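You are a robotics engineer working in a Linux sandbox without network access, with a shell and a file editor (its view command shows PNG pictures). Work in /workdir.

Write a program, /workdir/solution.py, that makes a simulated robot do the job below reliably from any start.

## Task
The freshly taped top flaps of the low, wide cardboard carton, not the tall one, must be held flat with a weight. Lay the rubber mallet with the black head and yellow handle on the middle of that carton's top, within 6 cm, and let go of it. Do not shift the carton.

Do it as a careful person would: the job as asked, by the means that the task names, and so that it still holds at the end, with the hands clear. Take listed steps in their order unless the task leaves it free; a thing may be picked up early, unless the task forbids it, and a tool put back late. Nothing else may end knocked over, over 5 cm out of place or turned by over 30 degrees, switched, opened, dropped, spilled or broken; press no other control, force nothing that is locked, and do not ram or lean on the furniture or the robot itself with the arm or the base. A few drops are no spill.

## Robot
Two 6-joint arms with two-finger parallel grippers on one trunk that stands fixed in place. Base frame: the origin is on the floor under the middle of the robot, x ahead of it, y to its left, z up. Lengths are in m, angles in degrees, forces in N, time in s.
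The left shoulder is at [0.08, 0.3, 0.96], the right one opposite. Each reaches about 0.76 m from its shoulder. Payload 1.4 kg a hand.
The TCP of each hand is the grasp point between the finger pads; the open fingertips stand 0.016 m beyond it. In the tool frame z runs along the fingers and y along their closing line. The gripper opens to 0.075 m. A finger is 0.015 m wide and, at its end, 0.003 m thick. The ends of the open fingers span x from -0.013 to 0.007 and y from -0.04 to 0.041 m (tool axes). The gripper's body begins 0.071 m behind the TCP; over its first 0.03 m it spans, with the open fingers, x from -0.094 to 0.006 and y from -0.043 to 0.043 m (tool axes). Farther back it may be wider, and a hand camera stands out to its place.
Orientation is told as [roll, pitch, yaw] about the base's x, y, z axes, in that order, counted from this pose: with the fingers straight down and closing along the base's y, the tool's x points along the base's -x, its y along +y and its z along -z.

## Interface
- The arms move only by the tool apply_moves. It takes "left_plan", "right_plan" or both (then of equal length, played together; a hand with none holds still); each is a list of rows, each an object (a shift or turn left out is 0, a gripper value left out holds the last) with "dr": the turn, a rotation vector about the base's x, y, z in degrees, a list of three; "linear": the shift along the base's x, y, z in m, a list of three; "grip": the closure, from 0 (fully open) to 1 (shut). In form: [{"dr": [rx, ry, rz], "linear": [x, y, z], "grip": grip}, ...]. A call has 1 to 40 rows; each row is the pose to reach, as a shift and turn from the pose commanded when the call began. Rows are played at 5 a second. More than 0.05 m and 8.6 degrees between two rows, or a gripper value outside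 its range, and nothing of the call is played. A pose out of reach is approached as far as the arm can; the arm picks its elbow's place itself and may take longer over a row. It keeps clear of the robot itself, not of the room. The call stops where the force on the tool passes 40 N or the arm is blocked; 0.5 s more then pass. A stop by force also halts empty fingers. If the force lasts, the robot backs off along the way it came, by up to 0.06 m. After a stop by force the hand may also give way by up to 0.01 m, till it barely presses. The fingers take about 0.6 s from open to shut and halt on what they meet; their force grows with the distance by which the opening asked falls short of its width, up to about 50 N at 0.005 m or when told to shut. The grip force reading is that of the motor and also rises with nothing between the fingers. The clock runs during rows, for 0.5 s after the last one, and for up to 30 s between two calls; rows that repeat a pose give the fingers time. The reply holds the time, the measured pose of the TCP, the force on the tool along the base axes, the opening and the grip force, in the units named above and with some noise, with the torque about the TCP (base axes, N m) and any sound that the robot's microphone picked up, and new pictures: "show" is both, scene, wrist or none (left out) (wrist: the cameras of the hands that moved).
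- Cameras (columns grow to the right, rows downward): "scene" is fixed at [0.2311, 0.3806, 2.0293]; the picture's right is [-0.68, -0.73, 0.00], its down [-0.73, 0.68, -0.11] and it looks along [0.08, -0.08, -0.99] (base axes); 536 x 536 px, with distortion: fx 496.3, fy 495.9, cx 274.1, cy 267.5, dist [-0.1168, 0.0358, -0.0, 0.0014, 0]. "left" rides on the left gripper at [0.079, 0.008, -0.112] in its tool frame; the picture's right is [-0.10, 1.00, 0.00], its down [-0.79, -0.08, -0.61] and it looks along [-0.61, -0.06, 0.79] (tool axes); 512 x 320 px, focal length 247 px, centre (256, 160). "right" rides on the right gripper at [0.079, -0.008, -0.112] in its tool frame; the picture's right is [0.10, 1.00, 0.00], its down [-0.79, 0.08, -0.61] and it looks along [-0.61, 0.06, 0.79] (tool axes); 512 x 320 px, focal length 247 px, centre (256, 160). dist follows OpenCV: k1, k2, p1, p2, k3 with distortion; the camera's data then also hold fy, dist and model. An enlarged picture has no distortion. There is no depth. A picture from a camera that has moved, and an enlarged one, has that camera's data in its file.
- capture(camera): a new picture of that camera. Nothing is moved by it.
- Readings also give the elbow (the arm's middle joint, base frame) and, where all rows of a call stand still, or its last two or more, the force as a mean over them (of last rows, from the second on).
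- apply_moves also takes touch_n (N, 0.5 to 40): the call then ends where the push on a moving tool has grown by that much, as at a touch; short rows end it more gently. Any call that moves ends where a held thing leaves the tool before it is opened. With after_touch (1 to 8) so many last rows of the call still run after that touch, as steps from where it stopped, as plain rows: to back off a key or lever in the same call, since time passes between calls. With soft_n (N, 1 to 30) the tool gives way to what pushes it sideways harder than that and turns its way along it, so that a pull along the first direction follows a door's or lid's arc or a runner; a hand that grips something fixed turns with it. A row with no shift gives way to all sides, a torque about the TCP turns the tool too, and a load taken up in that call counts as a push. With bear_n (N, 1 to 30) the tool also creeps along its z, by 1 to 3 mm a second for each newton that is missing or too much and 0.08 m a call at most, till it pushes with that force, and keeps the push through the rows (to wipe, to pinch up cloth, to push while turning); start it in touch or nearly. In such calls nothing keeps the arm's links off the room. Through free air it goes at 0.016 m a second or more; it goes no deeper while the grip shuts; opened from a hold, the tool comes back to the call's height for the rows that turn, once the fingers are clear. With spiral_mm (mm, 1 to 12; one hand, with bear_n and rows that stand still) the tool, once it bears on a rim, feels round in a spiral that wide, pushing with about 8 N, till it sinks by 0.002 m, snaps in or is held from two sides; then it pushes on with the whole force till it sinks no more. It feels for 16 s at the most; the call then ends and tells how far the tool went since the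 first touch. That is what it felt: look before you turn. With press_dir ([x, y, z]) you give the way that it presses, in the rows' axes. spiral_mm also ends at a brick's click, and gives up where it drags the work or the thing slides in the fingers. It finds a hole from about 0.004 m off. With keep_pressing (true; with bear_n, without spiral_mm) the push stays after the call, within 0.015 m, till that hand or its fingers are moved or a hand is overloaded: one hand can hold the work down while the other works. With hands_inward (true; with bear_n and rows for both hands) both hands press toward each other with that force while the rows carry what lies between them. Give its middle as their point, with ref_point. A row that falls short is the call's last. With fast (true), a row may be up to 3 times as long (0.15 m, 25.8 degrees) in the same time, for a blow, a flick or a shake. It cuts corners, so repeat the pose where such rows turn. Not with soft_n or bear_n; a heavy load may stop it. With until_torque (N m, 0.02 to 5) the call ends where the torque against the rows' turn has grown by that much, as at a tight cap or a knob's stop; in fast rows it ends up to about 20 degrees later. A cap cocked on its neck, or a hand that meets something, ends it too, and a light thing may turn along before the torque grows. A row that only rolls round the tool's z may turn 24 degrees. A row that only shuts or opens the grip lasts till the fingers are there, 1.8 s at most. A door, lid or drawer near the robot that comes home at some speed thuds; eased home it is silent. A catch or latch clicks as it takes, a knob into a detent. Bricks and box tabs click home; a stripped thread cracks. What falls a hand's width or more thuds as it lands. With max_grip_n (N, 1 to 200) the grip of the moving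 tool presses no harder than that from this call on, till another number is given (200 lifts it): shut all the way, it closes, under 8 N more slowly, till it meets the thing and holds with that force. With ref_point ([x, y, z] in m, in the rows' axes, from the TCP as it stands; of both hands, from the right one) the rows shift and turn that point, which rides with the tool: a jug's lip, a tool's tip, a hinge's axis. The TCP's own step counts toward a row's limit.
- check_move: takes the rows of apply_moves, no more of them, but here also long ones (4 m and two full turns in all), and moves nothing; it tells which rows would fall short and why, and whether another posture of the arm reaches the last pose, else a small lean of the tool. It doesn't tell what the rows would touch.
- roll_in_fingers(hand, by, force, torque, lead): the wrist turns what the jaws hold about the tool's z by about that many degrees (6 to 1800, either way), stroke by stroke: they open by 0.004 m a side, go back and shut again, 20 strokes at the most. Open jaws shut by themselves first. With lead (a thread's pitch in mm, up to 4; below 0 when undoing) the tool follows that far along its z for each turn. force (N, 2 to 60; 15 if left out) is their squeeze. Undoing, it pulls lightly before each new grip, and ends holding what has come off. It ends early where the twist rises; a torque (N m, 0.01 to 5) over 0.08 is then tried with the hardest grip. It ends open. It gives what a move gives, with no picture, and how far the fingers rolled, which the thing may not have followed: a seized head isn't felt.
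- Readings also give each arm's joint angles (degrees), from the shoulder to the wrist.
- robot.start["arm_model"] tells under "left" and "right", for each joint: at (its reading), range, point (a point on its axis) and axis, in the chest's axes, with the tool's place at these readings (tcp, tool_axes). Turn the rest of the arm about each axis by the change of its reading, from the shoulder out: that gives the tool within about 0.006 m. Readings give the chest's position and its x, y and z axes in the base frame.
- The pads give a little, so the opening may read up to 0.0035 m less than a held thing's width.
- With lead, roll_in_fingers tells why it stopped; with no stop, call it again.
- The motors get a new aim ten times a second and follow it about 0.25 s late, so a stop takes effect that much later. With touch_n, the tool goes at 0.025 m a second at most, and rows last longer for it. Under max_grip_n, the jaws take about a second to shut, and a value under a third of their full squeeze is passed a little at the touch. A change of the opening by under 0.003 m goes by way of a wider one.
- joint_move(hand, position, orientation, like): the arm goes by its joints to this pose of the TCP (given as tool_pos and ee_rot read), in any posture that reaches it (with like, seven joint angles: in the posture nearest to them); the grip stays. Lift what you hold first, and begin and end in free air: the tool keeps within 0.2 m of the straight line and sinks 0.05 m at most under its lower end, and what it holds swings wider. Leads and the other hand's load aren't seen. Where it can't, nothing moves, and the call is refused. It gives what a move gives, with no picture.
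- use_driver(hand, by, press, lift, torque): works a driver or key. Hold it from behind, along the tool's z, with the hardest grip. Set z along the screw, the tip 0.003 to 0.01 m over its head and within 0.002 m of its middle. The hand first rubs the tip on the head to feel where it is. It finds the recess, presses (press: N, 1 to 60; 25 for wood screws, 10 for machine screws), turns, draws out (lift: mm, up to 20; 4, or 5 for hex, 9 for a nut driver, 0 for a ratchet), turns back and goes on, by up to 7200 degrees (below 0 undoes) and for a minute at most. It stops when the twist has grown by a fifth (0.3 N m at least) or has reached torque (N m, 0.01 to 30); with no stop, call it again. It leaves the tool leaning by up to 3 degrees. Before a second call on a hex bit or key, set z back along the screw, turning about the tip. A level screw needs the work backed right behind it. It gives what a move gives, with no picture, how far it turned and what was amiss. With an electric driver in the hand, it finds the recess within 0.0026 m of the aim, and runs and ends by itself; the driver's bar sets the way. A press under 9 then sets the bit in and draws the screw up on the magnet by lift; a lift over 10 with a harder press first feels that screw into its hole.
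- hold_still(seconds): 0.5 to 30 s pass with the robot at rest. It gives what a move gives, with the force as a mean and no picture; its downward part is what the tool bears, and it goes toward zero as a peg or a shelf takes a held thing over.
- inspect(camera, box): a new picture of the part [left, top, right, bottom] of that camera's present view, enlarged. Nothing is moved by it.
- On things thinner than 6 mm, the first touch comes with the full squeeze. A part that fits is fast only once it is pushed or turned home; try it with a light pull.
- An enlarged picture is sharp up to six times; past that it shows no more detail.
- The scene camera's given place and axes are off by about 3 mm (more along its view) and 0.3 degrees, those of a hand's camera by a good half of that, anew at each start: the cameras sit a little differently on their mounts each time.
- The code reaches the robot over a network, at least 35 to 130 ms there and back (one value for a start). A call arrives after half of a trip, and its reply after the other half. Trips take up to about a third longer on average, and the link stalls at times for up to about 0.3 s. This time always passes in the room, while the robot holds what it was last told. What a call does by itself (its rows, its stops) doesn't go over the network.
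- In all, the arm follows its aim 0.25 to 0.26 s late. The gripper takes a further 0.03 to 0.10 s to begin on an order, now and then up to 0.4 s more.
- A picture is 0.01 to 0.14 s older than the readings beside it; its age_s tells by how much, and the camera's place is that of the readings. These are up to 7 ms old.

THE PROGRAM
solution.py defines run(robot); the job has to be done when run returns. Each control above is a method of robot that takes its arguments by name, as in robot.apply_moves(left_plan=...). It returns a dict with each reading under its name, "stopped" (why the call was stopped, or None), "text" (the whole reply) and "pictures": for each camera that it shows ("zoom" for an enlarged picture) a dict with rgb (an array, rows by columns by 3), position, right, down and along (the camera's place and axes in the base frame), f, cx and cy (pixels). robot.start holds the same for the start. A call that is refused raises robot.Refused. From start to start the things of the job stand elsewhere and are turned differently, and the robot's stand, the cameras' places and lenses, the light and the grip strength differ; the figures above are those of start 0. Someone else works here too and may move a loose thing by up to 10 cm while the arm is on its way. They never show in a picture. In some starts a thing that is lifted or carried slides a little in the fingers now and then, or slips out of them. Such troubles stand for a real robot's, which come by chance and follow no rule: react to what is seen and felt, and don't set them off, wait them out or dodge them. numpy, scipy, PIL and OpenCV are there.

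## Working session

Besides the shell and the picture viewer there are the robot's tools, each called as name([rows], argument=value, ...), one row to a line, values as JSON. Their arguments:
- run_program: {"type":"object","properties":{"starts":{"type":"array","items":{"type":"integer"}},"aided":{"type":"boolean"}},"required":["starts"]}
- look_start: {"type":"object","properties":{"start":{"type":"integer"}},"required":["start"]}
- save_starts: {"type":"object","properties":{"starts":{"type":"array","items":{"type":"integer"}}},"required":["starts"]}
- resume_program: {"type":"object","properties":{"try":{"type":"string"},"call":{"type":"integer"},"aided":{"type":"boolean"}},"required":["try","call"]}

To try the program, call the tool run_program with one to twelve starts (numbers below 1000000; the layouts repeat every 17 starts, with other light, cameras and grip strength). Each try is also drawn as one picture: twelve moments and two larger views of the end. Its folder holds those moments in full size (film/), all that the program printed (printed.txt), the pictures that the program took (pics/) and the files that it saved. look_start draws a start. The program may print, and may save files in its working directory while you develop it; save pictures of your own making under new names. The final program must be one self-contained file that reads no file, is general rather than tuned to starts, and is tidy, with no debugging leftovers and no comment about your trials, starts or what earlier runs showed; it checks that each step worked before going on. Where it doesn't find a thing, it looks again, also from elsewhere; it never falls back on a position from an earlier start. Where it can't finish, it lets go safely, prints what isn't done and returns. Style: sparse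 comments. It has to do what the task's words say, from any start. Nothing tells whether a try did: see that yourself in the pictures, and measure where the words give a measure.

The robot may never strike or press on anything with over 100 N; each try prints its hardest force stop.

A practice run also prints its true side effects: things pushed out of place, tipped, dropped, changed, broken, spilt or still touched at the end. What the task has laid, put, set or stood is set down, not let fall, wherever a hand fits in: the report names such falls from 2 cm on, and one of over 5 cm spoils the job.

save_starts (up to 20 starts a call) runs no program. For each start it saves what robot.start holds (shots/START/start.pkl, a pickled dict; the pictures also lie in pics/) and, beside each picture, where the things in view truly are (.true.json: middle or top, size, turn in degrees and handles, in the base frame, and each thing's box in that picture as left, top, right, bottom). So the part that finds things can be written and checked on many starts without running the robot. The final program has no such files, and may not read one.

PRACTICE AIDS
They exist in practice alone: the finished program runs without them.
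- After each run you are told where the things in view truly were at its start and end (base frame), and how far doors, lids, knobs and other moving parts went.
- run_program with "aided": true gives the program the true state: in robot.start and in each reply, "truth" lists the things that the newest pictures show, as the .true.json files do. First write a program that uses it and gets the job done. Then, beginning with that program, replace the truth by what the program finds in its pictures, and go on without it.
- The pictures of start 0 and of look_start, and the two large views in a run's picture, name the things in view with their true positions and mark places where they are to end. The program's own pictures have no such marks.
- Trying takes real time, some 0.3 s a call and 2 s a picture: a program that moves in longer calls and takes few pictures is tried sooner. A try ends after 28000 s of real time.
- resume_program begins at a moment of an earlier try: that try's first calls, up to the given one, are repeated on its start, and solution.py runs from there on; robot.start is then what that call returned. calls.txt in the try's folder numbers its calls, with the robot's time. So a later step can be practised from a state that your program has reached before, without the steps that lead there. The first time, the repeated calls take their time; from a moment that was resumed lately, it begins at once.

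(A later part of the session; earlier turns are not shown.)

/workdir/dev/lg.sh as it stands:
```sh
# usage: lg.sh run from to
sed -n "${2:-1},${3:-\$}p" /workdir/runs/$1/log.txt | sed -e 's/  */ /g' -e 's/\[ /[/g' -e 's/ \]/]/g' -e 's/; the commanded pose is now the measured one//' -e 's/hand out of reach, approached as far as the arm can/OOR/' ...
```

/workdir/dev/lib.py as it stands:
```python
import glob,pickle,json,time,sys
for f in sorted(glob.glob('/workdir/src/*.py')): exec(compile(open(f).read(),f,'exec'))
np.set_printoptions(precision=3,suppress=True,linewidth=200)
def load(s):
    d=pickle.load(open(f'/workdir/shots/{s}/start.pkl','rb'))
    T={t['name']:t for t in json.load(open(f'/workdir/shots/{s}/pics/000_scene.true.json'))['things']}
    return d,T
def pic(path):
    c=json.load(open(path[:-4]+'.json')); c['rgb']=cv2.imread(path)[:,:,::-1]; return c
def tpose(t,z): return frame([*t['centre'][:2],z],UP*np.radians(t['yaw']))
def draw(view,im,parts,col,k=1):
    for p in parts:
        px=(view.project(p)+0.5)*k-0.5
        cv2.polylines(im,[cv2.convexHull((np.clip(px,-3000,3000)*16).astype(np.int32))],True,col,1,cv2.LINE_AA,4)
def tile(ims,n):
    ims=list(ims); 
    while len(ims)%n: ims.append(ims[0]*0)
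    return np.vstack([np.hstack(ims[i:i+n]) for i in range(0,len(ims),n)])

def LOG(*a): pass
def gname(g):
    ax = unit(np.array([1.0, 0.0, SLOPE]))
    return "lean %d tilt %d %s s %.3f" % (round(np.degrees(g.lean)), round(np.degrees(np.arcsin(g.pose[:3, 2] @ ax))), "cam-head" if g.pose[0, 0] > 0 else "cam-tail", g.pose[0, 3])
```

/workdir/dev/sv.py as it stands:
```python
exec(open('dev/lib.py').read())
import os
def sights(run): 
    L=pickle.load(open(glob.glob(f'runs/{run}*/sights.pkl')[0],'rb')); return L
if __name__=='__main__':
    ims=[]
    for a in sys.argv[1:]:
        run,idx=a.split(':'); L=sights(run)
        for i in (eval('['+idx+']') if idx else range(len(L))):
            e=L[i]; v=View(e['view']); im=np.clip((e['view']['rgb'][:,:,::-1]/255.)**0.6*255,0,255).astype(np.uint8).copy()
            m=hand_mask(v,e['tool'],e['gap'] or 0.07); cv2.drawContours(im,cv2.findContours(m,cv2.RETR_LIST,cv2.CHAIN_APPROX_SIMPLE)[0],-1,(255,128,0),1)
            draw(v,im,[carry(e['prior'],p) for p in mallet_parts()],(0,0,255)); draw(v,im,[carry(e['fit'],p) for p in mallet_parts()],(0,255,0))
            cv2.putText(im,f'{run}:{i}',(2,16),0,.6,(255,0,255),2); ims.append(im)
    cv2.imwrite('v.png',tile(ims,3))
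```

```bash
cd /workdir; cat src/e_move.py src/f_job.py; cat dev/debug.py
```

```text
# ---------------------------------------------------------------- moving

class Setback(Exception):
    """A step did not work."""


class Link:
    """The robot's controls and its latest readings."""

    def __init__(self, robot):
        self.robot, self.state = robot, dict(robot.start)
        self.whites = {name: View(picture).white for name, picture in robot.start["pictures"].items()}

    def call(self, control, **arguments):
        try:
            reply = getattr(self.robot, control)(**arguments)
        except self.robot.Refused as refusal:
            raise Setback(f"{control} was refused: {refusal}") from refusal
        self.state.update(reply)
        return reply

    def view(self, camera):
        return View(self.call("capture", camera=camera)["pictures"][camera], self.whites[camera])


class Limb(Arm):
    """The moves of one arm. Its soft joints trail their aim, so the aim leads by their sag and friction."""

    def __init__(self, link, side):
        super().__init__(link.state, side)
        self.link, self.load = link, 0.0
        self.aim, self.wound = self.angles, np.zeros(6)

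    def reading(self, name):
        return self.link.state[f"{self.side}_{name}"]

    @property
    def pose(self):
        pose = frame(self.reading("tool_pos"))
        turn = Rotation.from_euler("xyz", self.reading("ee_rot"), degrees=True)
        pose[:3, :3] = turn.as_matrix() @ np.diag([-1.0, 1.0, -1.0])
        return pose

    @property
    def angles(self):
        return self.joints(self.pose)

    @property
    def gap(self):
        return self.reading("finger_gap")

    @property
    def upward(self):
        return self.reading("contact_force")[2]

    @property
    def holds(self):
        return 0.015 < self.gap < 0.028 and self.reading("gripper_force") > 10

    def off(self, pose):
        shift, turn = difference(self.pose, pose)
        return max(np.linalg.norm(shift), 0.15 * np.linalg.norm(turn))

    def apply(self, rows, **options):
        reply = self.link.call("apply_moves", **{self.side + "_plan": rows}, **options)
        if reply["stopped"] or "out of reach" in reply["text"]:
            self.aim = self.angles + self.sag(self.angles, np.clip(-self.upward, -WEIGHT, WEIGHT))
        if reply["stopped"]:
            raise Setback(reply["stopped"])

    def grip(self, opening, force=200, rows=2):
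        self.apply([{"grip": float(np.clip(1 - opening / 0.075, 0, 1))}] * rows, max_grip_n=force)

    def command(self, aims, speed):
        """Lead the aim through these joint angles."""
        aims = np.vstack([self.aim, np.clip(aims, *STOPS)])
        poses = self.forward(aims)[0]
        shifts, turns = np.linalg.norm(difference(poses[:-1], poses[1:]), axis=-1)
        lengths = np.max([shifts, 0.27 * turns, 0.1 * np.abs(np.diff(aims, axis=0)).max(1)], 0)
        ends = np.append(0, np.cumsum(lengths + 1e-6))
        count = int(1.25 * ends[-1] / (0.2 * speed)) + 1
        t = np.arange(1, count + 1) / count
        marks = ends[-1] * (t - 0.25 * np.sin(2 * np.pi * t) / (2 * np.pi))
        rows = np.stack([np.interp(marks, ends, column) for column in aims.T], 1)
        origin = poses[0]
        for batch in np.array_split(rows, count // 41 + 1):
            poses, self.aim = self.forward(batch)[0], batch[-1]
            self.apply([{"linear": shift.tolist(), "dr": np.degrees(turn).tolist()}
                        for shift, turn in zip(*difference(origin, poses))])
            origin = poses[-1]

    def play(self, way, speed, load=None):
        """Pass through these joint angles. Given a new load, the lead starts afresh; else it is kept."""
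        way = np.vstack([self.angles, way])
        sags = self.sag(way, self.load if load is None else load)
        wound = [self.wound]
        for step, band in zip(np.diff(way, axis=0), STICK + 0.35 * np.abs(sags[1:])):
            wound.append(np.clip(wound[-1] + 2 * step, -band, band))
        aims = way + sags + wound
        if load is None:
            aims += self.aim - aims[0]
        else:
            self.load = load
        self.wound = wound[-1]
        self.command(aims, speed)

    def go(self, pose, speed, load=None):
        shift, turn = difference(self.pose, pose)
        t = np.linspace(0.2, 1, 5)[:, None]
        self.play(self.joints(moved(self.pose, t * shift, t * turn)), speed, load)

    def settle(self, pose, within, tries=3):
        for _ in range(tries):
            if self.off(pose) > within:
                self.go(pose, 0.05)

    def creep(self, pose):
        """Go on along the fingers to this pose, or till something bears the hand up."""
        for _ in range(7):
            left = (pose[:3, 3] - self.pose[:3, 3]) @ pose[:3, 2]
            if left < 0.0005 or self.upward > 7:
                return
            self.go(pose @ frame(UP * min(0.01 - left, 0.001)), 0.03)

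    def bear_down(self, pose, force):
        """Sink along the vertical through this pose till the hand presses with about this force."""
        for extra in range(8):
            height = self.pose[2, 3]
            joints = self.joints(moved(pose, UP * (height - pose[2, 3])))
            self.load, self.wound = -force - extra / 2, np.zeros(6)
            self.command([joints + self.sag(joints, self.load)], 0.035)
            if height - self.pose[2, 3] < 0.004 and self.upward > -2.5:
                return
        raise Setback("nothing bore the mallet up")


# ---------------------------------------------------------------- the job

PARK = np.radians([0, 115, 105, 60, 0, 0])
BENCH_HEIGHT = 0.8
CLOSE_ENOUGH, ALLOWED = 0.051, 0.057


class Moved(Setback):
    """The mallet or the carton is no longer where it was seen."""


def unknown_room():
    """A room in which anything may stand as high as the carton."""
    table = SimpleNamespace(pose=frame([0.6, 0, BENCH_HEIGHT]), apart=np.ones((1, 1)))
    return Room(frame([9, 0, BENCH_HEIGHT + 2 * CARTON[2]]), table, None, {})


class Job:
    def __init__(self, robot):
        self.link = Link(robot)
        self.arms = [Limb(self.link, side) for side in ("left", "right")]
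        self.grasps, self.failed = all_grasps(), []
        self.room, self.height, self.near = unknown_room(), BENCH_HEIGHT + CARTON[2], False
        self.view = View(robot.start["pictures"]["scene"])

    def travel(self, arm, end, load=None):
        for _ in range(3):
            way = route(self.room, arm, arm.angles, end, arm.gap, load)
            if way is None:
                raise Setback(f"there is no clear way for the {arm.side} arm")
            for leg in np.array_split(way[1:], 1 if load is None else 3):
                arm.play(leg, 0.15 if load is None else 0.1)
            if arm.off(arm.forward(end)[0]) < 0.045:
                return
        raise Setback(f"the {arm.side} arm did not arrive")

    def arm_mask(self, view):
        mask = np.zeros(view.light.shape, np.uint8)
        for arm in self.arms:
            for *centre, radius in np.vstack([arm.forward(arm.angles)[1], placed(arm.pose, hand_balls(arm.gap))]):
                size = view.data["f"] * (radius + 0.02) / np.linalg.norm(centre - view.place)
                cv2.circle(mask, tuple(view.project(np.array(centre)).astype(int).tolist()), int(size), 1, -1)
        return mask

    def read_room(self, view):
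        """True if the picture shows the carton and the table; the mallet may still be missing."""
        carton = find_carton(view, self.height)
        if carton is None:
            return False
        hidden = self.arm_mask(view) | view.paint([carry(carton, carton_corners())], 4)
        mallet = find_mallet(view, carton)
        if mallet is not None:
            hidden |= view.paint([carry(mallet, mallet_parts()[0]), carry(mallet, mallet_balls()[3:, :3])], 9)
        table = survey_table(view, carton[2, 3] - CARTON[2], hidden)
        if table is None:
            return False
        self.room, self.height = Room(carton, table, mallet, self.room.parked), carton[2, 3]
        return True

    def parkings(self, arm):
        """Folded postures, first those that hide least of the table."""
        postures = PARK + np.radians([-15, 10, 35, 65])[:, None] * [arm.outward, 0, 0, 0, 0, 0]
        steps = np.linspace(-TABLE / 2, TABLE / 2, 16)
        rays = unit(carry(self.room.table.pose, grid(steps, steps, [0.0])) - self.view.place)
        tool, links = arm.forward(postures)
        balls = np.concatenate([links, placed(tool, hand_balls(0.075))], 1)
        apart = np.linalg.norm(np.cross(balls[:, :, None, :3] - self.view.place, rays), axis=-1) - balls[..., 3:]
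        hides = (apart.min(1) < 0.02).mean(1)
        near = ramp(-self.room.void(tool[:, :3, 3]), -0.25, 0.0)
        return postures[np.argsort(hides + 0.03 * near + 0.0025 * np.arange(4) ** 2)]

    def park(self, arm, joints):
        self.room.parked[arm] = joints
        if arm.off(arm.forward(joints)[0]) < 0.045:
            return
        try:
            self.travel(arm, joints)
        except Setback:
            arm.go(moved(arm.pose, UP * 0.06), 0.05, 0.0)
            self.travel(arm, joints)
        if np.abs(arm.aim - arm.angles).max() > 0.025:
            arm.aim = arm.angles + arm.wound

    def look(self):
        """Fold the arms away, and find the carton and the mallet; how far apart their middles lie."""
        for k in range(4):
            for arm in self.arms:
                self.park(arm, self.parkings(arm)[k])
            if self.read_room(self.link.view("scene")) and self.room.mallet is not None:
                LOG("room", self.room)
                if not self.room.on_carton(self.room.mallet):
                    return np.inf
                return np.linalg.norm((spot(self.room.mallet, on_handle(0)) - self.room.carton[:3, 3])[:2])
        raise Setback("the mallet and the low carton were not both found")

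    def sight(self, arm, prior, span):
        return track_mallet(self.link.view(arm.side), prior, arm.pose, arm.gap, span)

    def carton_moved(self):
        carton = find_carton(self.link.view("scene"), self.height, 1e-3)
        if carton is None:
            return False
        shift, turn = difference(self.room.carton, carton)
        if np.linalg.norm(shift) < 0.015 and abs(np.sin(turn[2])) < 0.08:
            return False
        self.room.carton = carton
        return True

    def take(self, plan):
        """Grip the shaft, guided by the hand's camera, and lift the mallet a little."""
        arm, grasp = plan.arm, plan.grasp
        arm.grip(grasp.opening)
        self.travel(arm, arm.joints(lookout(plan.mallet @ grasp.pose)))
        mallet = self.sight(arm, plan.mallet, 0.032)
        if mallet is None:
            raise Setback("the hand's camera does not show the mallet")
        if self.carton_moved() or np.linalg.norm((spot(mallet, HEAD) - spot(plan.mallet, HEAD))[:2]) > 0.035:
            raise Moved("something has been moved")
        self.near = True
        for standoff, span in ((0.05, 0.016), (0.022, 0.01)):
            arm.settle(mallet @ grasp.early @ frame(-UP * standoff), 0.003)
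            mallet = self.sight(arm, mallet, span)
            if mallet is None:
                raise Setback("the mallet was lost from sight")
        arm.creep(mallet @ grasp.early)
        seen = self.sight(arm, mallet, 0.008)
        mallet = mallet if seen is None else seen
        _, aside, short = (np.linalg.inv(arm.pose) @ mallet @ grasp.early)[:3, 3]
        if abs(aside) > grasp.opening / 2 - SHAFT_THIN + 0.002 or short > 0.01:
            raise Setback("the shaft is not between the fingers")
        if abs(grasp.lean) > 0.3:
            arm.grip(NARROW)
            arm.creep(mallet @ grasp.pose)
        arm.grip(0.0)
        self.check_hold(arm)
        above = hover(self.room, arm, arm.pose)
        arm.play(np.linspace(arm.angles, above, 5)[1:], 0.05, WEIGHT)
        arm.settle(arm.forward(above)[0], 0.02, 2)
        self.check_hold(arm)
        self.near = False

    @staticmethod
    def check_hold(arm):
        if not arm.holds:
            raise Setback("the fingers do not hold the shaft")

    def lay(self, plan):
        """Carry the mallet over its goal and set it down there."""
        arm, grasp = plan.arm, plan.grasp
        for _ in range(3):
            self.travel(arm, hover(self.room, arm, plan.goal @ grasp.pose), np.linalg.inv(grasp.pose))
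            self.check_hold(arm)
            if not (self.carton_moved() and self.room.on_carton(plan.goal)):
                break
            spots, costs = carton_spots(self.room, arm, grasp)
            if np.isinf(costs.min()):
                raise Setback("the carton has been moved out of this grasp's reach")
            plan.goal = spots[(costs + 2 * np.linalg.norm(difference(plan.goal, spots)[1], axis=1)).argmin()]
        self.set_down(plan, plan.goal @ grasp.pose)

    def set_down(self, plan, tool):
        """Lower the mallet till it is borne, ease the grip so that it settles flat, and let go."""
        arm = plan.arm
        self.near = True
        arm.play(np.linspace(arm.angles, arm.joints(tool), 5)[1:], 0.035)
        arm.bear_down(tool, 4.0)
        arm.grip(0.0, 6, 5)
        arm.bear_down(tool, 3.0)
        self.room.mallet = arm.pose @ np.linalg.inv(plan.grasp.pose)
        self.withdraw(plan)

    def withdraw(self, plan):
        arm, grasp = plan.arm, plan.grasp
        arm.grip(max(grasp.opening, 0.05))
        tool = arm.pose
        outward = -tool[:3, :3] @ (grasp.inward @ grasp.pose[:3, :3])
        arm.go(moved(tool, outward * 0.025), 0.04, 0.0)
        arm.settle(moved(tool, outward * 0.05), 0.012, 2)
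        arm.settle(moved(tool, outward * 0.06 + UP * 0.025), 0.015, 2)
        self.near = False

    def recover(self, plan):
        """After a setback: lay the mallet down if it is still held, and get the hand clear."""
        arm = plan.arm
        for goal in (plan.goal, plan.mallet):
            if arm.holds:
                try:
                    self.near, plan.goal = False, goal
                    arm.play([hover(self.room, arm, arm.pose)], 0.05, WEIGHT)
                    return self.lay(plan)
                except Setback as setback:
                    print("Setback:", setback)
        if arm.holds:
            self.set_down(plan, arm.pose)
        elif self.near or arm.load:
            self.room.mallet = None
            self.withdraw(plan)

    def finish(self):
        if not self.read_room(self.view):
            for arm in self.arms:
                arm.go(moved(arm.pose, UP * 0.12), 0.1)
        for tries_left in range(8, -1, -1):
            miss = self.look()
            if miss < CLOSE_ENOUGH and lies_flat(self.room.mallet):
                return miss
            plan = choose(self.room, self.arms, self.grasps, self.failed) if tries_left else None
            if plan is None:
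                if miss < ALLOWED:
                    return miss
                raise Setback("no way was found to bring it there")
            try:
                self.take(plan)
                self.lay(plan)
            except Setback as setback:
                print("Setback:", setback)
                if not isinstance(setback, Moved):
                    self.failed.append(plan)
                self.recover(plan)


def run(robot):
    try:
        miss = Job(robot).finish()
        print(f"Done: the mallet lies {100 * miss:.1f} cm from the middle of the low carton's top.")
    except Setback as setback:
        print(f"Not done: the mallet is not known to lie on the middle of the low carton, since {setback}.")


import pickle as _pk, time as _time, traceback as _tb
np.set_printoptions(precision=3, suppress=True, linewidth=220)
_log = []
_f = open('log.txt', 'w', buffering=1)
_print = print
def print(*a):
    _print(*a, file=_f)
    if str(a[0]).startswith(('Setback', 'Not', 'PLAN', 'Done')): _print(*a)
def gname(g):
    ax = unit(np.array([1.0, 0.0, SLOPE]))
    return "lean %d tilt %d %s s %.3f" % (round(np.degrees(g.lean)), round(np.degrees(np.arcsin(g.pose[:3, 2] @ ax))), "cam-head" if g.pose[0, 0] > 0 else "cam-tail", g.pose[0, 3])
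def LOG(kind, *a):
    if kind == "sight":
        prior, fit, tool = a[:3]
        d = np.linalg.inv(prior) @ fit.pose
        sh = (spot(fit.pose, on_handle(0.08)) - spot(prior, on_handle(0.08))) @ prior[:3, :3]
        print("   SIGHT", "ag %.2f y %.2f d %.2f" % (fit.agree, fit.yellow, fit.dark), "shift", (sh * 1000).round(), "turn", np.degrees(difference(np.eye(4), d)[1]).round(1))
        _log.append(dict(prior=prior, fit=fit.pose, tool=tool, view=_last["pic"], gap=_last.get(_last["side"] + "gap", 0.075), side=_last["side"], truth=_last.get("truth"), extra=a[3:]))
        _pk.dump(_log, open("sights.pkl", "wb"))
    elif kind == "room":
        r = a[0]
        print("ROOM carton", r.carton[:3, 3], round(np.degrees(heading(r.carton))), "mallet", r.mallet[:3, 3], round(np.degrees(heading(r.mallet))), "flat" if lies_flat(r.mallet) else "ON END")
    elif kind == "plan":
        arm, g, goal, cost = a
        print("PLAN", arm.side, gname(g), "cost %.1f" % cost, "roll %d" % np.degrees(np.arccos(min(goal[2, 2], 1))), goal[:3, 3], round(np.degrees(heading(goal))))
    else:
        print("  ", kind, *a)
_last = {}
def _pose(r, h):
    pose = frame(r[h + "_tool_pos"])
    pose[:3, :3] = Rotation.from_euler("xyz", r[h + "_ee_rot"], degrees=True).as_matrix() @ np.diag([-1.0, 1.0, -1.0])
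    return pose
class _Spy:
    def __init__(s, robot):
        s.robot, s.start, s.Refused, s.n, s.t = robot, robot.start, robot.Refused, 0, None
        s.arms = {h: Arm(robot.start, h) for h in ("left", "right")}
        s.cmd = {h: _pose(robot.start, h) for h in s.arms}
    def __getattr__(s, name):
        def f(**k):
            r = getattr(s.robot, name)(**k); s.n += 1
            if name == "apply_moves":
                h = "left" if "left_plan" in k else "right"; p = k[h + "_plan"]; _last[h + "gap"] = r[h + "_finger_gap"]
                odd = [l for l in r["text"].split("\n") if "reach" in l or "sound" in l or "short" in l]
                was = moved(s.cmd[h], p[-1].get("linear", [0.0] * 3), np.radians(p[-1].get("dr", [0.0] * 3)))
                s.cmd[h] = _pose(r, h) if r["stopped"] or "out of reach" in r["text"] else was
                lag = "lag %s q %s" % ((difference(_pose(r, h), was)[0] * 1000).round().astype(int), np.degrees(s.arms[h].joints(was) - s.arms[h].joints(_pose(r, h))).round(1))
                print("%3d t%.0f %s n%d" % (s.n, r["time"], h[0], len(p)), (np.array(p[-1].get("linear", [0] * 3)) * 1000).round().astype(int), np.round(p[-1].get("dr", [0] * 3)).astype(int), "->", (np.array(r[h + "_tool_pos"]) * 1000).round().astype(int), np.round(r[h + "_ee_rot"]).astype(int), "F", np.round(r[h + "_contact_force"]).astype(int), "gap", r[h + "_finger_gap"], "G", r[h + "_gripper_force"], lag, r["stopped"] or "", *odd)
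            elif name == "capture":
                c = k["camera"]; _last.update(pic=r["pictures"][c], side=c, truth=r.get("truth"))
                print("%3d capture" % s.n, c)
            else:
                print("%3d" % s.n, name, k)
            for t in r.get("truth") or []:
                if "mallet" in t["name"] or t["name"] == "carton":
                    line = "       T %s %s yaw %s tilt %s z %s" % (t["name"][:3], t["centre"], t["yaw"], t["tilt"], t["foot_top_z"])
                    if _last.get(t["name"]) != line: print(line)
                    _last[t["name"]] = line
            return r
        return f
_run = run
def run(robot):
    _run(_Spy(robot))
```

```bash
cd /workdir; sh dev/lg.sh 014_start13; ls runs/014_start13 runs/014_start13/*/ | head -80
```

```text
 1 t13 l n9 [-65 45 147] [3 -40 10] -> [333 347 1031] [0 -40 10] F [4 0 3] gap 0.0747 lag [0 0 0] q [0.2 0.3 0.2 -0.2 -0.2 -0.1] 
 T rub [0.547, -0.173, 0.819] yaw 125.0 tilt 0 z [0.79, 0.848]
 T car [0.683, 0.134, 0.859] yaw -140.0 tilt 0 z [0.79, 0.927]
 2 t17 r n11 [-108 -160 147] [-13 -40 -34] -> [289 -459 1032] [0 -40 -35] F [3 2 1] gap 0.0751 lag [-3 -2 -1] q [-0.9 0.5 0.6 -0.2 0.6 -0.5] 
 3 capture scene
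ROOM carton [0.681 0.133 0.917] 40 mallet [0.544 -0.176 0.779] 125 flat
PLAN left lean 0 tilt -40 cam-head s 0.069 cost 5.5 roll 0 [0.698 0.127 0.917] 164
 4 t27 l n2 [0 0 0] [0 0 0] -> [332 346 1030] [0 -40 10] F [0 0 2] gap 0.0659 lag [1 1 1] q [0.3 0.1 0. -0.2 -0.2 -0.1] 
 5 t34 l n25 [149 -428 -169] [3 3 -66] -> [484 -79 870] [1 -37 -56] F [-2 2 1] gap 0.0659 lag [-2 -2 -8] q [-0.3 -1.2 -0.6 0.2 0. 0.2] 
 6 capture left
 SIGHT ag 0.83 y 0.88 d 0.96 shift [-8. 3. 20.] turn [-2.2 3.2 -1.1]
 7 capture scene
 8 t36 l n4 [4 -23 -15] [-1 -2 -1] -> [487 -100 852] [3 -39 -58] F [0 1 1] gap 0.0659 lag [-1 -3 -4] q [-0.3 -0.8 -0.6 -0.2 0. 0.1] 
 9 t37 l n2 [3 -1 10] [-1 -1 0] -> [489 -102 854] [3 -40 -58] F [-2 1 -1] gap 0.0659 lag [0 -2 4] q [-0.2 0.2 -0.4 0.1 -0.1 -0.1] 
 10 capture left
 SIGHT ag 0.74 y 0.83 d 0.96 shift [0. -1. 1.] turn [-0.8 0.1 0.1]
 11 t38 l n4 [8 -12 -25] [1 0 0] -> [497 -115 838] [3 -40 -59] F [-6 5 0] gap 0.0659 lag [0 -2 -6] q [-0.3 -1. -0.7 0.1 0.5 -0.2] 
 12 t39 l n1 [2 0 -2] [0 -1 0] -> [499 -115 834] [4 -40 -59] F [-6 6 0] gap 0.0659 lag [1 -2 -4] q [-0.2 -0.8 -0.7 -0.1 0.4 -0.1] 
 13 capture left
 SIGHT ag 0.77 y 0.29 d 0.95 shift [1. 1. -1.] turn [-0.2 -0.1 -0.]
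Setback: the mallet was lost from sight
 14 t40 l n2 [0 0 0] [0 0 0] -> [499 -115 834] [4 -40 -59] F [-5 5 1] gap 0.0659 lag [1 -2 -4] q [-0.2 -0.8 -0.7 -0.1 0.4 -0.1] 
 15 t42 l n6 [-1 0 37] [0 0 0] -> [497 -115 855] [4 -39 -59] F [0 1 -2] gap 0.0659 lag [1 -2 12] q [-0.1 1.1 -0.1 0. 0.3 -0.3] 
 16 t44 l n4 [-1 -2 29] [-1 0 0] -> [498 -117 883] [4 -40 -59] F [0 0 -3] gap 0.0659 lag [-1 -3 14] q [-0.2 1.5 0.2 -0.1 -0.1 -0.4] 
 17 t45 l n5 [-2 0 35] [0 0 0] -> [496 -118 919] [4 -40 -59] F [-2 2 -2] gap 0.0659 lag [-1 -1 12] q [-0.1 0.9 -0.8 0.9 -0.1 -0.3] 
 18 t51 l n25 [-167 468 100] [-3 2 67] -> [330 348 1034] [0 -40 10] F [3 -1 2] gap 0.0659 lag [-2 1 -3] q [0.4 0.1 0.5 0.1 -0.2 -0.1] 
 19 capture scene
ROOM carton [0.681 0.133 0.917] 40 mallet [0.544 -0.176 0.779] 125 flat
PLAN right lean -54 tilt -9 cam-head s 0.081 cost 6.6 roll 9 [0.693 0.105 0.921] 136
 20 t63 r n2 [0 0 0] [0 0 0] -> [288 -459 1031] [0 -40 -36] F [0 0 0] gap 0.0401 lag [-2 -2 0] q [-0.8 0.5 0.4 -0.2 0.6 -0.6] 
 21 t68 r n19 [151 325 -162] [61 -14 -4] -> [440 -136 870] [53 -2 -62] F [-3 -1 3] gap 0.0401 lag [-4 0 -1] q [-0.3 0.1 0.6 -0.2 0.9 0.] 
 22 capture right
 SIGHT ag 0.84 y 0.95 d 0.84 shift [4. -5. -1.] turn [1.3 -3. -0.3]
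 23 capture scene
 24 t71 r n6 [29 13 -27] [2 1 -1] -> [465 -126 842] [53 1 -63] F [-4 -2 3] gap 0.0401 lag [1 2 1] q [0.1 -0.3 -0.1 -0.5 0.4 0.4] 
 25 t72 r n2 [-5 0 -7] [0 1 0] -> [463 -124 839] [53 1 -63] F [1 0 2] gap 0.0401 lag [-2 0 -3] q [0.1 -0.2 0.2 0.2 -0.1 0.2] 
 26 capture right
 SIGHT ag 0.80 y 0.95 d 0.89 shift [-2. -2. 1.] turn [-0.3 0.4 0.1]
 27 t73 r n4 [25 10 -14] [-1 -1 0] -> [483 -116 821] [52 1 -63] F [-3 -2 2] gap 0.0401 lag [3 3 0] q [0.4 -0.4 -0.5 -0.2 -0.6 0.1] 
 28 capture right
 SIGHT ag 0.71 y 0.95 d 0.91 shift [-1. -0. 1.] turn [0.3 -0.1 0.1]
 29 t75 r n3 [8 5 -5] [0 0 0] -> [493 -111 818] [52 0 -63] F [-4 -1 3] gap 0.0401 lag [0 2 -2] q [0.4 -0.4 -0.4 0.2 -0.4 -0.] 
 30 t76 r n3 [7 4 -6] [0 0 0] -> [499 -108 811] [52 0 -63] F [-5 -2 3] gap 0.0401 lag [2 3 0] q [0.5 -0.5 -0.4 -0.5 -0.4 0.3] 
 31 t77 r n1 [3 2 -2] [0 0 0] -> [502 -106 810] [52 0 -63] F [-4 -2 4] gap 0.0401 lag [2 3 -1] q [0.4 -0.6 -0.3 -0.8 -0.5 0.5] 
 32 capture right
 SIGHT ag 0.62 y 0.81 d 0.92 shift [-1. -1. 1.] turn [-0.3 0.2 -0.1]
 33 t78 r n2 [0 0 0] [0 0 0] -> [503 -106 810] [53 0 -63] F [-3 -2 3] gap 0.0309 lag [1 3 -1] q [0.5 -0.4 -0.3 -0.2 -0.5 0.5] 
 34 t79 r n2 [4 2 -4] [0 0 0] -> [505 -103 806] [52 0 -63] F [-3 -2 3] gap 0.0309 lag [3 3 -1] q [0.3 -0.7 -0.6 -0.6 -0.3 0.4] 
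 35 t80 r n2 [0 0 0] [0 0 0] -> [506 -103 806] [53 0 -63] F [-4 -2 4] gap 0.0204 lag [1 2 -1] q [0.3 -0.5 -0.4 -0.2 -0.4 0.4] 
 T rub [0.547, -0.172, 0.819] yaw 125.0 tilt 0 z [0.79, 0.848]
 36 t84 r n14 [16 6 101] [3 -6 0] -> [504 -104 860] [51 0 -63] F [-1 -2 -8] gap 0.0204 lag [20 10 45] q [0.2 2.5 -1.5 -4.5 0.8 1.2] 
 T rub [0.544, -0.174, 0.87] yaw 125.0 tilt 2 z [0.84, 0.901]
 37 t90 r n20 [51 69 135] [4 -7 4] -> [563 -36 995] [60 1 -59] F [-10 -4 -7] gap 0.0204 lag [12 10 46] q [0.4 1. -2.6 -4.2 0.5 1.4] 
 T rub [0.606, -0.103, 1.006] yaw 128.0 tilt 7 z [0.969, 1.043]
 38 t92 r n8 [39 87 19] [0 0 3] -> [603 52 1009] [59 0 -56] F [-13 -6 -7] gap 0.0204 lag [10 10 52] q [0.2 1. -2.9 -4.5 0.6 1.3] 
 T rub [0.651, -0.01, 1.02] yaw 132.0 tilt 6 z [0.982, 1.058]
 39 t94 r n7 [22 103 13] [7 -9 5] -> [633 160 1014] [69 0 -51] F [9 6 -3] gap 0.0204 lag [2 4 60] q [0.1 3. 1.2 -7.9 0.4 1.5] 
 T rub [0.684, 0.103, 1.03] yaw 137.0 tilt 16 z [0.981, 1.079]
 40 capture scene
 T rub [0.684, 0.104, 1.03] yaw 137.0 tilt 16 z [0.981, 1.079]
 41 t98 r n13 [7 0 -72] [-3 4 0] -> [635 159 960] [67 1 -52] F [2 0 -1] gap 0.0204 lag [7 5 42] q [-0.1 1.1 -0.6 -5.8 0.6 1.2] 
 T rub [0.685, 0.104, 0.969] yaw 137.0 tilt 13 z [0.925, 1.013]
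 42 t101 r n15 [-15 -11 -80] [-11 12 0] -> [634 157 952] [63 2 -52] F [3 2 1] gap 0.0204 lag [-8 -4 -31] q [0. -1.4 -0.1 3.8 0.1 -2.2] 
 T rub [0.685, 0.101, 0.961] yaw 136.0 tilt 10 z [0.922, 1.001]
 43 t102 r n3 [-1 -1 -12] [0 1 0] -> [634 158 951] [64 2 -52] F [8 6 3] gap 0.0204 lag [-9 -6 -42] q [-0. -2.9 -2.4 6.7 0. -2.5] 
 T rub [0.687, 0.103, 0.959] yaw 137.0 tilt 10 z [0.917, 1.002]
 44 t104 r n5 [0 0 0] [0 0 0] -> [633 157 946] [63 2 -52] F [3 2 0] gap 0.0197 lag [-8 -5 -37] q [0.1 -2.3 -1.4 5.2 -0.1 -1.4] stopped in row 3 (right hand): the held thing left the tool
 T rub [0.686, 0.104, 0.956] yaw 139.0 tilt 0 z [0.927, 0.985]
Setback: stopped in row 3 (right hand): the held thing left the tool
 45 t105 r n2 [0 0 0] [0 0 0] -> [634 158 953] [64 2 -52] F [-1 -1 1] gap 0.0494 lag [-1 -1 -7] q [-0. -0.1 0.7 0. 0. -0.1] 
 46 t107 r n7 [-14 -17 23] [1 -1 0] -> [618 141 956] [64 1 -52] F [8 5 0] gap 0.0495 lag [2 -1 14] q [-0.3 1. -0.1 -0.4 0.6 -0.1] 
 47 t108 r n4 [-14 -17 18] [1 0 0] -> [604 125 976] [64 1 -52] F [6 6 0] gap 0.0495 lag [2 -3 12] q [-0.5 1. 0.5 -1.2 0.8 -0.] 
 48 t110 r n4 [-7 -9 24] [0 1 0] -> [599 115 1000] [64 2 -52] F [5 4 -1] gap 0.0495 lag [0 -2 11] q [-0.2 1. -0.1 0.2 0.3 -0.1] 
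 49 t117 r n32 [-315 -574 24] [-71 16 -8] -> [285 -462 1037] [-1 -42 -35] F [1 1 1] gap 0.0495 lag [-2 1 -1] q [-0.3 -0.3 -0.2 0.8 0.5 -0.3] 
 50 capture scene
ROOM carton [0.681 0.132 0.917] 40 mallet [0.685 0.102 0.916] 139 flat
Done: the mallet lies 3.1 cm from the middle of the low carton's top.
runs/014_start13:
calls.txt
film
film.png
log.txt
pics
printed.txt
sights.pkl
solution.py

runs/014_start13/film/:
00_0s.png
01_17s.png
02_34s.png
03_39s.png
04_51s.png
05_63s.png
06_68s.png
07_73s.png
08_90s.png
09_101s.png
10_117s.png
11_117s.png

runs/014_start13/pics/:
000_left.json
000_left.png
000_right.json
000_right.png
000_scene.json
000_scene.png
004_scene.json
004_scene.png
009_left.json
009_left.png
010_scene.json
010_scene.png
013_left.json
013_left.png
017_left.json
017_left.png
025_scene.json
025_scene.png
030_right.json
030_right.png
031_scene.json
031_scene.png
034_right.json
034_right.png
036_right.json
036_right.png
041_right.json
041_right.png
051_scene.json
051_scene.png
064_scene.json
064_scene.png
```

```bash
cd /workdir; sh dev/lg.sh 014_start0
```

```text
 1 t16 l n26 [-322 255 157] [24 -36 63] -> [176 553 1031] [1 -40 65] F [2 1 0] gap 0.0751 lag [-1 0 0] q [0.1 0.5 0.4 -0.3 0.2 -0.2] 
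 T rub [0.433, 0.191, 0.819] yaw -7.0 tilt 0 z [0.79, 0.848]
 T car [0.404, 0.55, 0.859] yaw -73.0 tilt 0 z [0.79, 0.927]
 2 t19 r n9 [-71 78 147] [6 -40 15] -> [327 -226 1031] [1 -40 15] F [3 0 3] gap 0.075 lag [0 0 0] q [0.1 0.4 0.3 -0.3 -0. 0.1] 
 3 capture scene
ROOM carton [0.401 0.546 0.922] 107 mallet [0.429 0.188 0.785] -7 flat
PLAN left lean 0 tilt 28 cam-tail s 0.075 cost 3.4 roll 0 [0.379 0.53 0.922] 36
 4 t31 l n2 [0 0 0] [0 0 0] -> [175 553 1031] [1 -40 65] F [1 1 2] gap 0.0658 lag [-1 0 1] q [-0. 0.4 0.3 -0.3 0.2 -0.2] 
 5 t37 l n26 [285 -371 -164] [-6 9 -72] -> [461 182 871] [0 -31 -6] F [1 0 1] gap 0.0658 lag [-1 -1 -4] q [-0.2 -0.7 -0.1 0. 0.3 -0.4] 
 6 capture left
 SIGHT ag 0.86 y 0.98 d 0.95 shift [8. 4. 2.] turn [-3.2 -1.7 4.9]
 7 capture scene
 8 t40 l n5 [30 0 -19] [-4 -2 5] -> [487 182 850] [-4 -33 0] F [-4 0 0] gap 0.0658 lag [3 0 -2] q [0.1 -0.7 -0.5 -0.4 -0. -0.6] 
 9 t40 l n2 [-7 5 -8] [2 1 1] -> [485 186 846] [-3 -33 1] F [0 -1 2] gap 0.0658 lag [-1 2 -5] q [0.1 -0.6 0.2 -0.2 0.2 -0.3] 
 10 capture left
 SIGHT ag 0.82 y 0.99 d 0.96 shift [1. 1. 0.] turn [-0.3 -0. 0.1]
 11 t42 l n4 [22 -5 -17] [-1 -1 -1] -> [502 181 825] [-5 -33 1] F [-7 0 1] gap 0.0658 lag [4 1 -1] q [0.3 -0.5 -0.4 -0.6 -0.4 0.5] 
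 12 capture left
 SIGHT ag 0.90 y 0.99 d 0.94 shift [-1. -0. 1.] turn [-0.1 0.5 0.3]
 13 t44 l n3 [5 4 -9] [1 0 1] -> [506 184 816] [-4 -33 1] F [-4 0 0] gap 0.0658 lag [4 2 -1] q [0.2 -0.7 -0.9 0.1 0.3 0.1] 
 14 t45 l n3 [5 -2 -8] [0 0 1] -> [514 182 809] [-4 -33 1] F [-4 1 0] gap 0.0658 lag [2 2 -3] q [0.3 -0.7 -0.5 -0.1 0.1 -0.2] 
 15 t46 l n2 [-4 0 -5] [0 1 -1] -> [513 182 808] [-4 -33 1] F [-2 0 3] gap 0.0658 lag [-2 2 -7] q [0.3 -0.9 0.1 -0.3 -0.4 0.3] 
 16 capture left
 SIGHT ag 0.65 y 0.99 d 0.93 shift [-0. -1. 4.] turn [1.1 -2.6 -0.1]
 17 t47 l n2 [0 0 0] [0 0 0] -> [513 181 808] [-5 -32 1] F [-2 1 2] gap 0.0226 lag [-2 3 -7] q [0.2 -0.8 0.2 -0.3 0. 0.3] 
 T rub [0.433, 0.192, 0.819] yaw -7.0 tilt 0 z [0.79, 0.848]
 18 t51 l n14 [19 -6 97] [-2 -6 0] -> [528 177 888] [-7 -37 2] F [0 0 0] gap 0.0 lag [1 1 10] q [0.1 0.9 -0.8 1.1 -0. 0.1] stopped in row 14 (left hand): the held thing left the tool
 T rub [0.43, 0.192, 0.819] yaw -7.0 tilt 0 z [0.79, 0.848]
Setback: stopped in row 14 (left hand): the held thing left the tool
 19 t52 l n2 [0 0 0] [0 0 0] -> [528 177 888] [-7 -37 2] F [1 0 0] gap 0.0667 lag [0 0 1] q [-0. -0. -0.2 0.2 0.1 -0.1] 
 20 t54 l n6 [-2 2 33] [0 -1 0] -> [524 180 910] [-7 -37 2] F [1 0 -2] gap 0.0667 lag [2 -1 11] q [0.1 1.1 -0.4 0.1 -0.2 0.1] 
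 21 t56 l n4 [-4 3 27] [0 0 0] -> [520 182 938] [-7 -37 2] F [6 -3 -1] gap 0.0667 lag [2 0 10] q [0. 1. -0.3 -0.1 0.2 -0.1] 
 22 t57 l n5 [-2 1 34] [0 0 0] -> [519 183 971] [-6 -37 2] F [0 0 -2] gap 0.0667 lag [1 0 10] q [0.1 1. -0.4 -0. -0. -0.1] 
 23 t63 l n24 [-343 364 50] [5 1 67] -> [179 551 1031] [0 -40 65] F [3 1 2] gap 0.0667 lag [-2 -4 1] q [0.2 0.7 0.2 0.7 -0.4 0.3] 
 24 capture scene
ROOM carton [0.401 0.546 0.922] 107 mallet [0.427 0.188 0.785] -6 flat
PLAN left lean 12 tilt 28 cam-tail s 0.073 cost 5.1 roll 0 [0.379 0.53 0.922] 36
 25 t74 l n2 [0 0 0] [0 0 0] -> [178 551 1030] [0 -40 65] F [2 1 3] gap 0.0607 lag [0 -4 1] q [-0.1 0.7 0.1 0.7 -0.2 -0.1] 
 26 t81 l n26 [279 -376 -158] [7 15 -69] -> [457 173 875] [14 -31 -13] F [-2 2 1] gap 0.0607 lag [0 -2 -3] q [-0.3 -0.4 0. -0.3 0.3 -0.2] 
 27 capture left
 SIGHT ag 0.82 y 0.98 d 0.95 shift [9. 4. 3.] turn [-3.5 -2.2 4.2]
 28 capture scene
 29 t83 l n5 [30 2 -18] [-5 -2 4] -> [480 175 854] [10 -33 -7] F [-3 2 1] gap 0.0607 lag [6 -2 1] q [0.3 -0.6 -0.9 -0.5 -0.4 -0.5] 
 30 capture left
 SIGHT ag 0.87 y 0.99 d 0.95 shift [-0. 1. -1.] turn [-0.5 -0.6 0.]
 31 t84 l n4 [15 7 -25] [0 0 0] -> [500 180 831] [9 -34 -6] F [-4 1 2] gap 0.0607 lag [2 0 -1] q [0.1 -0.4 -0.2 -0.4 -0. 0.2] 
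 32 t86 l n2 [-10 3 -3] [2 1 0] -> [493 182 825] [10 -33 -7] F [5 -1 0] gap 0.0607 lag [-1 0 1] q [-0.2 0.3 0.2 0.1 0.5 0.3] 
 33 t86 l n2 [7 -3 10] [-1 -1 0] -> [495 182 829] [10 -33 -7] F [0 1 -2] gap 0.0607 lag [4 -2 8] q [0. 0.8 -0.2 -0.4 -0.2 0.2] 
 34 capture left
 SIGHT ag 0.80 y 0.99 d 0.94 shift [-1. -2. 2.] turn [-0. 0.2 -0.4]
 35 t88 l n4 [8 -1 -13] [-1 0 0] -> [502 179 823] [9 -34 -6] F [-4 2 1] gap 0.0607 lag [4 0 0] q [0.2 -0.1 0.1 -1.3 -0.3 0.4] 
 36 t89 l n3 [3 2 -10] [0 0 0] -> [506 181 814] [9 -34 -6] F [-4 1 1] gap 0.0607 lag [4 -1 0] q [0.1 -0.4 -0.3 -0.9 -0.2 0.7] 
 37 t90 l n1 [0 1 -3] [1 1 0] -> [508 182 813] [10 -34 -7] F [-4 0 2] gap 0.0607 lag [2 0 -2] q [0. -0.5 -0.3 -0.3 0. 0.3] 
 38 capture left
 SIGHT ag 0.83 y 0.99 d 0.93 shift [-1. 1. 0.] turn [0.1 1.1 0.2]
 39 t92 l n2 [0 0 0] [0 0 0] -> [509 182 813] [10 -34 -7] F [-4 1 0] gap 0.0234 lag [1 0 -2] q [0. -0.5 -0.1 -0.4 -0. 0.3] 
 T rub [0.43, 0.191, 0.819] yaw -7.0 tilt 0 z [0.79, 0.848]
 40 t95 l n13 [16 -3 93] [-1 -6 0] -> [505 183 870] [10 -33 -8] F [0 1 -7] gap 0.0234 lag [21 -4 35] q [0.2 2.7 -1.7 -2.3 0.5 0.3] 
 T rub [0.427, 0.193, 0.875] yaw -7.0 tilt 1 z [0.843, 0.907]
 41 t98 l n10 [-24 95 100] [-3 -1 9] -> [486 273 972] [6 -34 4] F [-2 0 -10] gap 0.0234 lag [16 1 32] q [0.3 2. -2.2 -2.3 0.3 0.2] 
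 T rub [0.407, 0.269, 0.976] yaw 3.0 tilt 3 z [0.945, 1.008]
 42 t101 l n11 [-36 158 28] [9 5 12] -> [453 425 1012] [16 -31 10] F [-8 -2 -8] gap 0.0233 lag [13 7 21] q [0.1 1. -1.4 -3. 1. 0.4] 
 T rub [0.377, 0.404, 1.019] yaw 14.0 tilt 8 z [0.977, 1.062]
 43 t104 l n13 [-11 151 -44] [-1 -5 18] -> [443 573 967] [13 -36 30] F [7 2 -1] gap 0.0233 lag [13 10 22] q [0.1 1.2 -0.9 -3.5 0.4 -0.3] 
 T rub [0.375, 0.529, 0.967] yaw 32.0 tilt 5 z [0.931, 1.003]
 44 capture scene
 T rub [0.375, 0.529, 0.966] yaw 32.0 tilt 5 z [0.93, 1.002]
 45 t107 l n6 [-11 3 -19] [-1 6 1] -> [437 574 957] [14 -32 30] F [-5 -4 -2] gap 0.0233 lag [7 12 12] q [0. -0. -1.3 -2.1 2.1 0.5] 
 T rub [0.371, 0.529, 0.964] yaw 32.0 tilt 6 z [0.924, 1.004]
 46 t109 l n6 [-11 -17 -24] [-5 4 -1] -> [437 572 954] [13 -31 30] F [-6 -3 -1] gap 0.0234 lag [-4 -3 -8] q [-0.1 -0.9 -0.1 1.3 -0.1 0.5] 
 T rub [0.369, 0.53, 0.959] yaw 32.0 tilt 5 z [0.925, 0.993]
 47 t110 l n5 [0 0 0] [0 0 0] -> [436 573 953] [13 -30 30] F [-3 -2 0] gap 0.0235 lag [-3 -4 -7] q [-0.2 -0.6 0. 1.2 -0.2 0.4] 
 T rub [0.368, 0.531, 0.956] yaw 31.0 tilt 3 z [0.923, 0.989]
 48 t111 l n1 [1 1 -1] [0 -1 0] -> [436 573 953] [13 -30 30] F [0 1 3] gap 0.0235 lag [-1 -3 -8] q [-0.3 -0.5 0.7 -0.1 -0.1 0.4] 
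 49 t112 l n2 [0 0 0] [0 0 0] -> [435 574 953] [14 -30 30] F [-1 -1 3] gap 0.0605 lag [0 -4 -8] q [-0.3 -0.5 0.7 -0.2 -0.6 0.2] 
 T rub [0.368, 0.532, 0.955] yaw 31.0 tilt 0 z [0.926, 0.985]
 T car [0.404, 0.55, 0.858] yaw -73.0 tilt 0 z [0.79, 0.927]
 50 t114 l n7 [3 -1 42] [2 -2 1] -> [437 570 980] [14 -30 30] F [-3 -1 -2] gap 0.0609 lag [1 -2 6] q [-0.3 1. 0.3 -0.2 0.2 -0.2] 
 T car [0.404, 0.55, 0.859] yaw -73.0 tilt 0 z [0.79, 0.927]
 51 t115 l n3 [1 -6 21] [0 0 0] -> [439 564 998] [14 -30 30] F [-2 1 -2] gap 0.0609 lag [1 -2 9] q [-0.3 0.8 -0.5 0.4 0.2 -0.3] 
 52 t117 l n4 [2 -2 29] [-1 1 0] -> [440 561 1037] [14 -30 30] F [-7 -2 -5] gap 0.0609 lag [1 -1 0] q [-0.2 -0.2 -0.2 0.1 0.2 0.] 
 53 t120 l n12 [-263 -10 -4] [0 -16 26] -> [179 552 1031] [0 -40 64] F [1 3 3] gap 0.0609 lag [0 -1 1] q [0.1 0.9 0.6 -0.4 -0.2 -0.3] 
 54 capture scene
ROOM carton [0.401 0.546 0.922] 107 mallet [0.365 0.529 0.922] 31 flat
Done: the mallet lies 4.0 cm from the middle of the low carton's top.
```

```bash
cd /workdir; python3 dev/sv.py 014_start13:0,1,2 && echo ok; cat runs/014_start13/printed.txt; cat runs/014_start0/printed.txt
```

```text
ok
PLAN left lean 0 tilt -40 cam-head s 0.069 cost 5.5 roll 0 [0.698 0.127 0.917] 164
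Setback: the mallet was lost from sight
PLAN right lean -54 tilt -9 cam-head s 0.081 cost 6.6 roll 9 [0.693 0.105 0.921] 136
Setback: stopped in row 3 (right hand): the held thing left the tool; the commanded pose is now the measured one
Done: the mallet lies 3.1 cm from the middle of the low carton's top.
PLAN left lean 0 tilt 28 cam-tail s 0.075 cost 3.4 roll 0 [0.379 0.53  0.922] 36
Setback: stopped in row 14 (left hand): the held thing left the tool; the commanded pose is now the measured one
PLAN left lean 12 tilt 28 cam-tail s 0.073 cost 5.1 roll 0 [0.379 0.53  0.922] 36
Done: the mallet lies 4.0 cm from the middle of the low carton's top.
```

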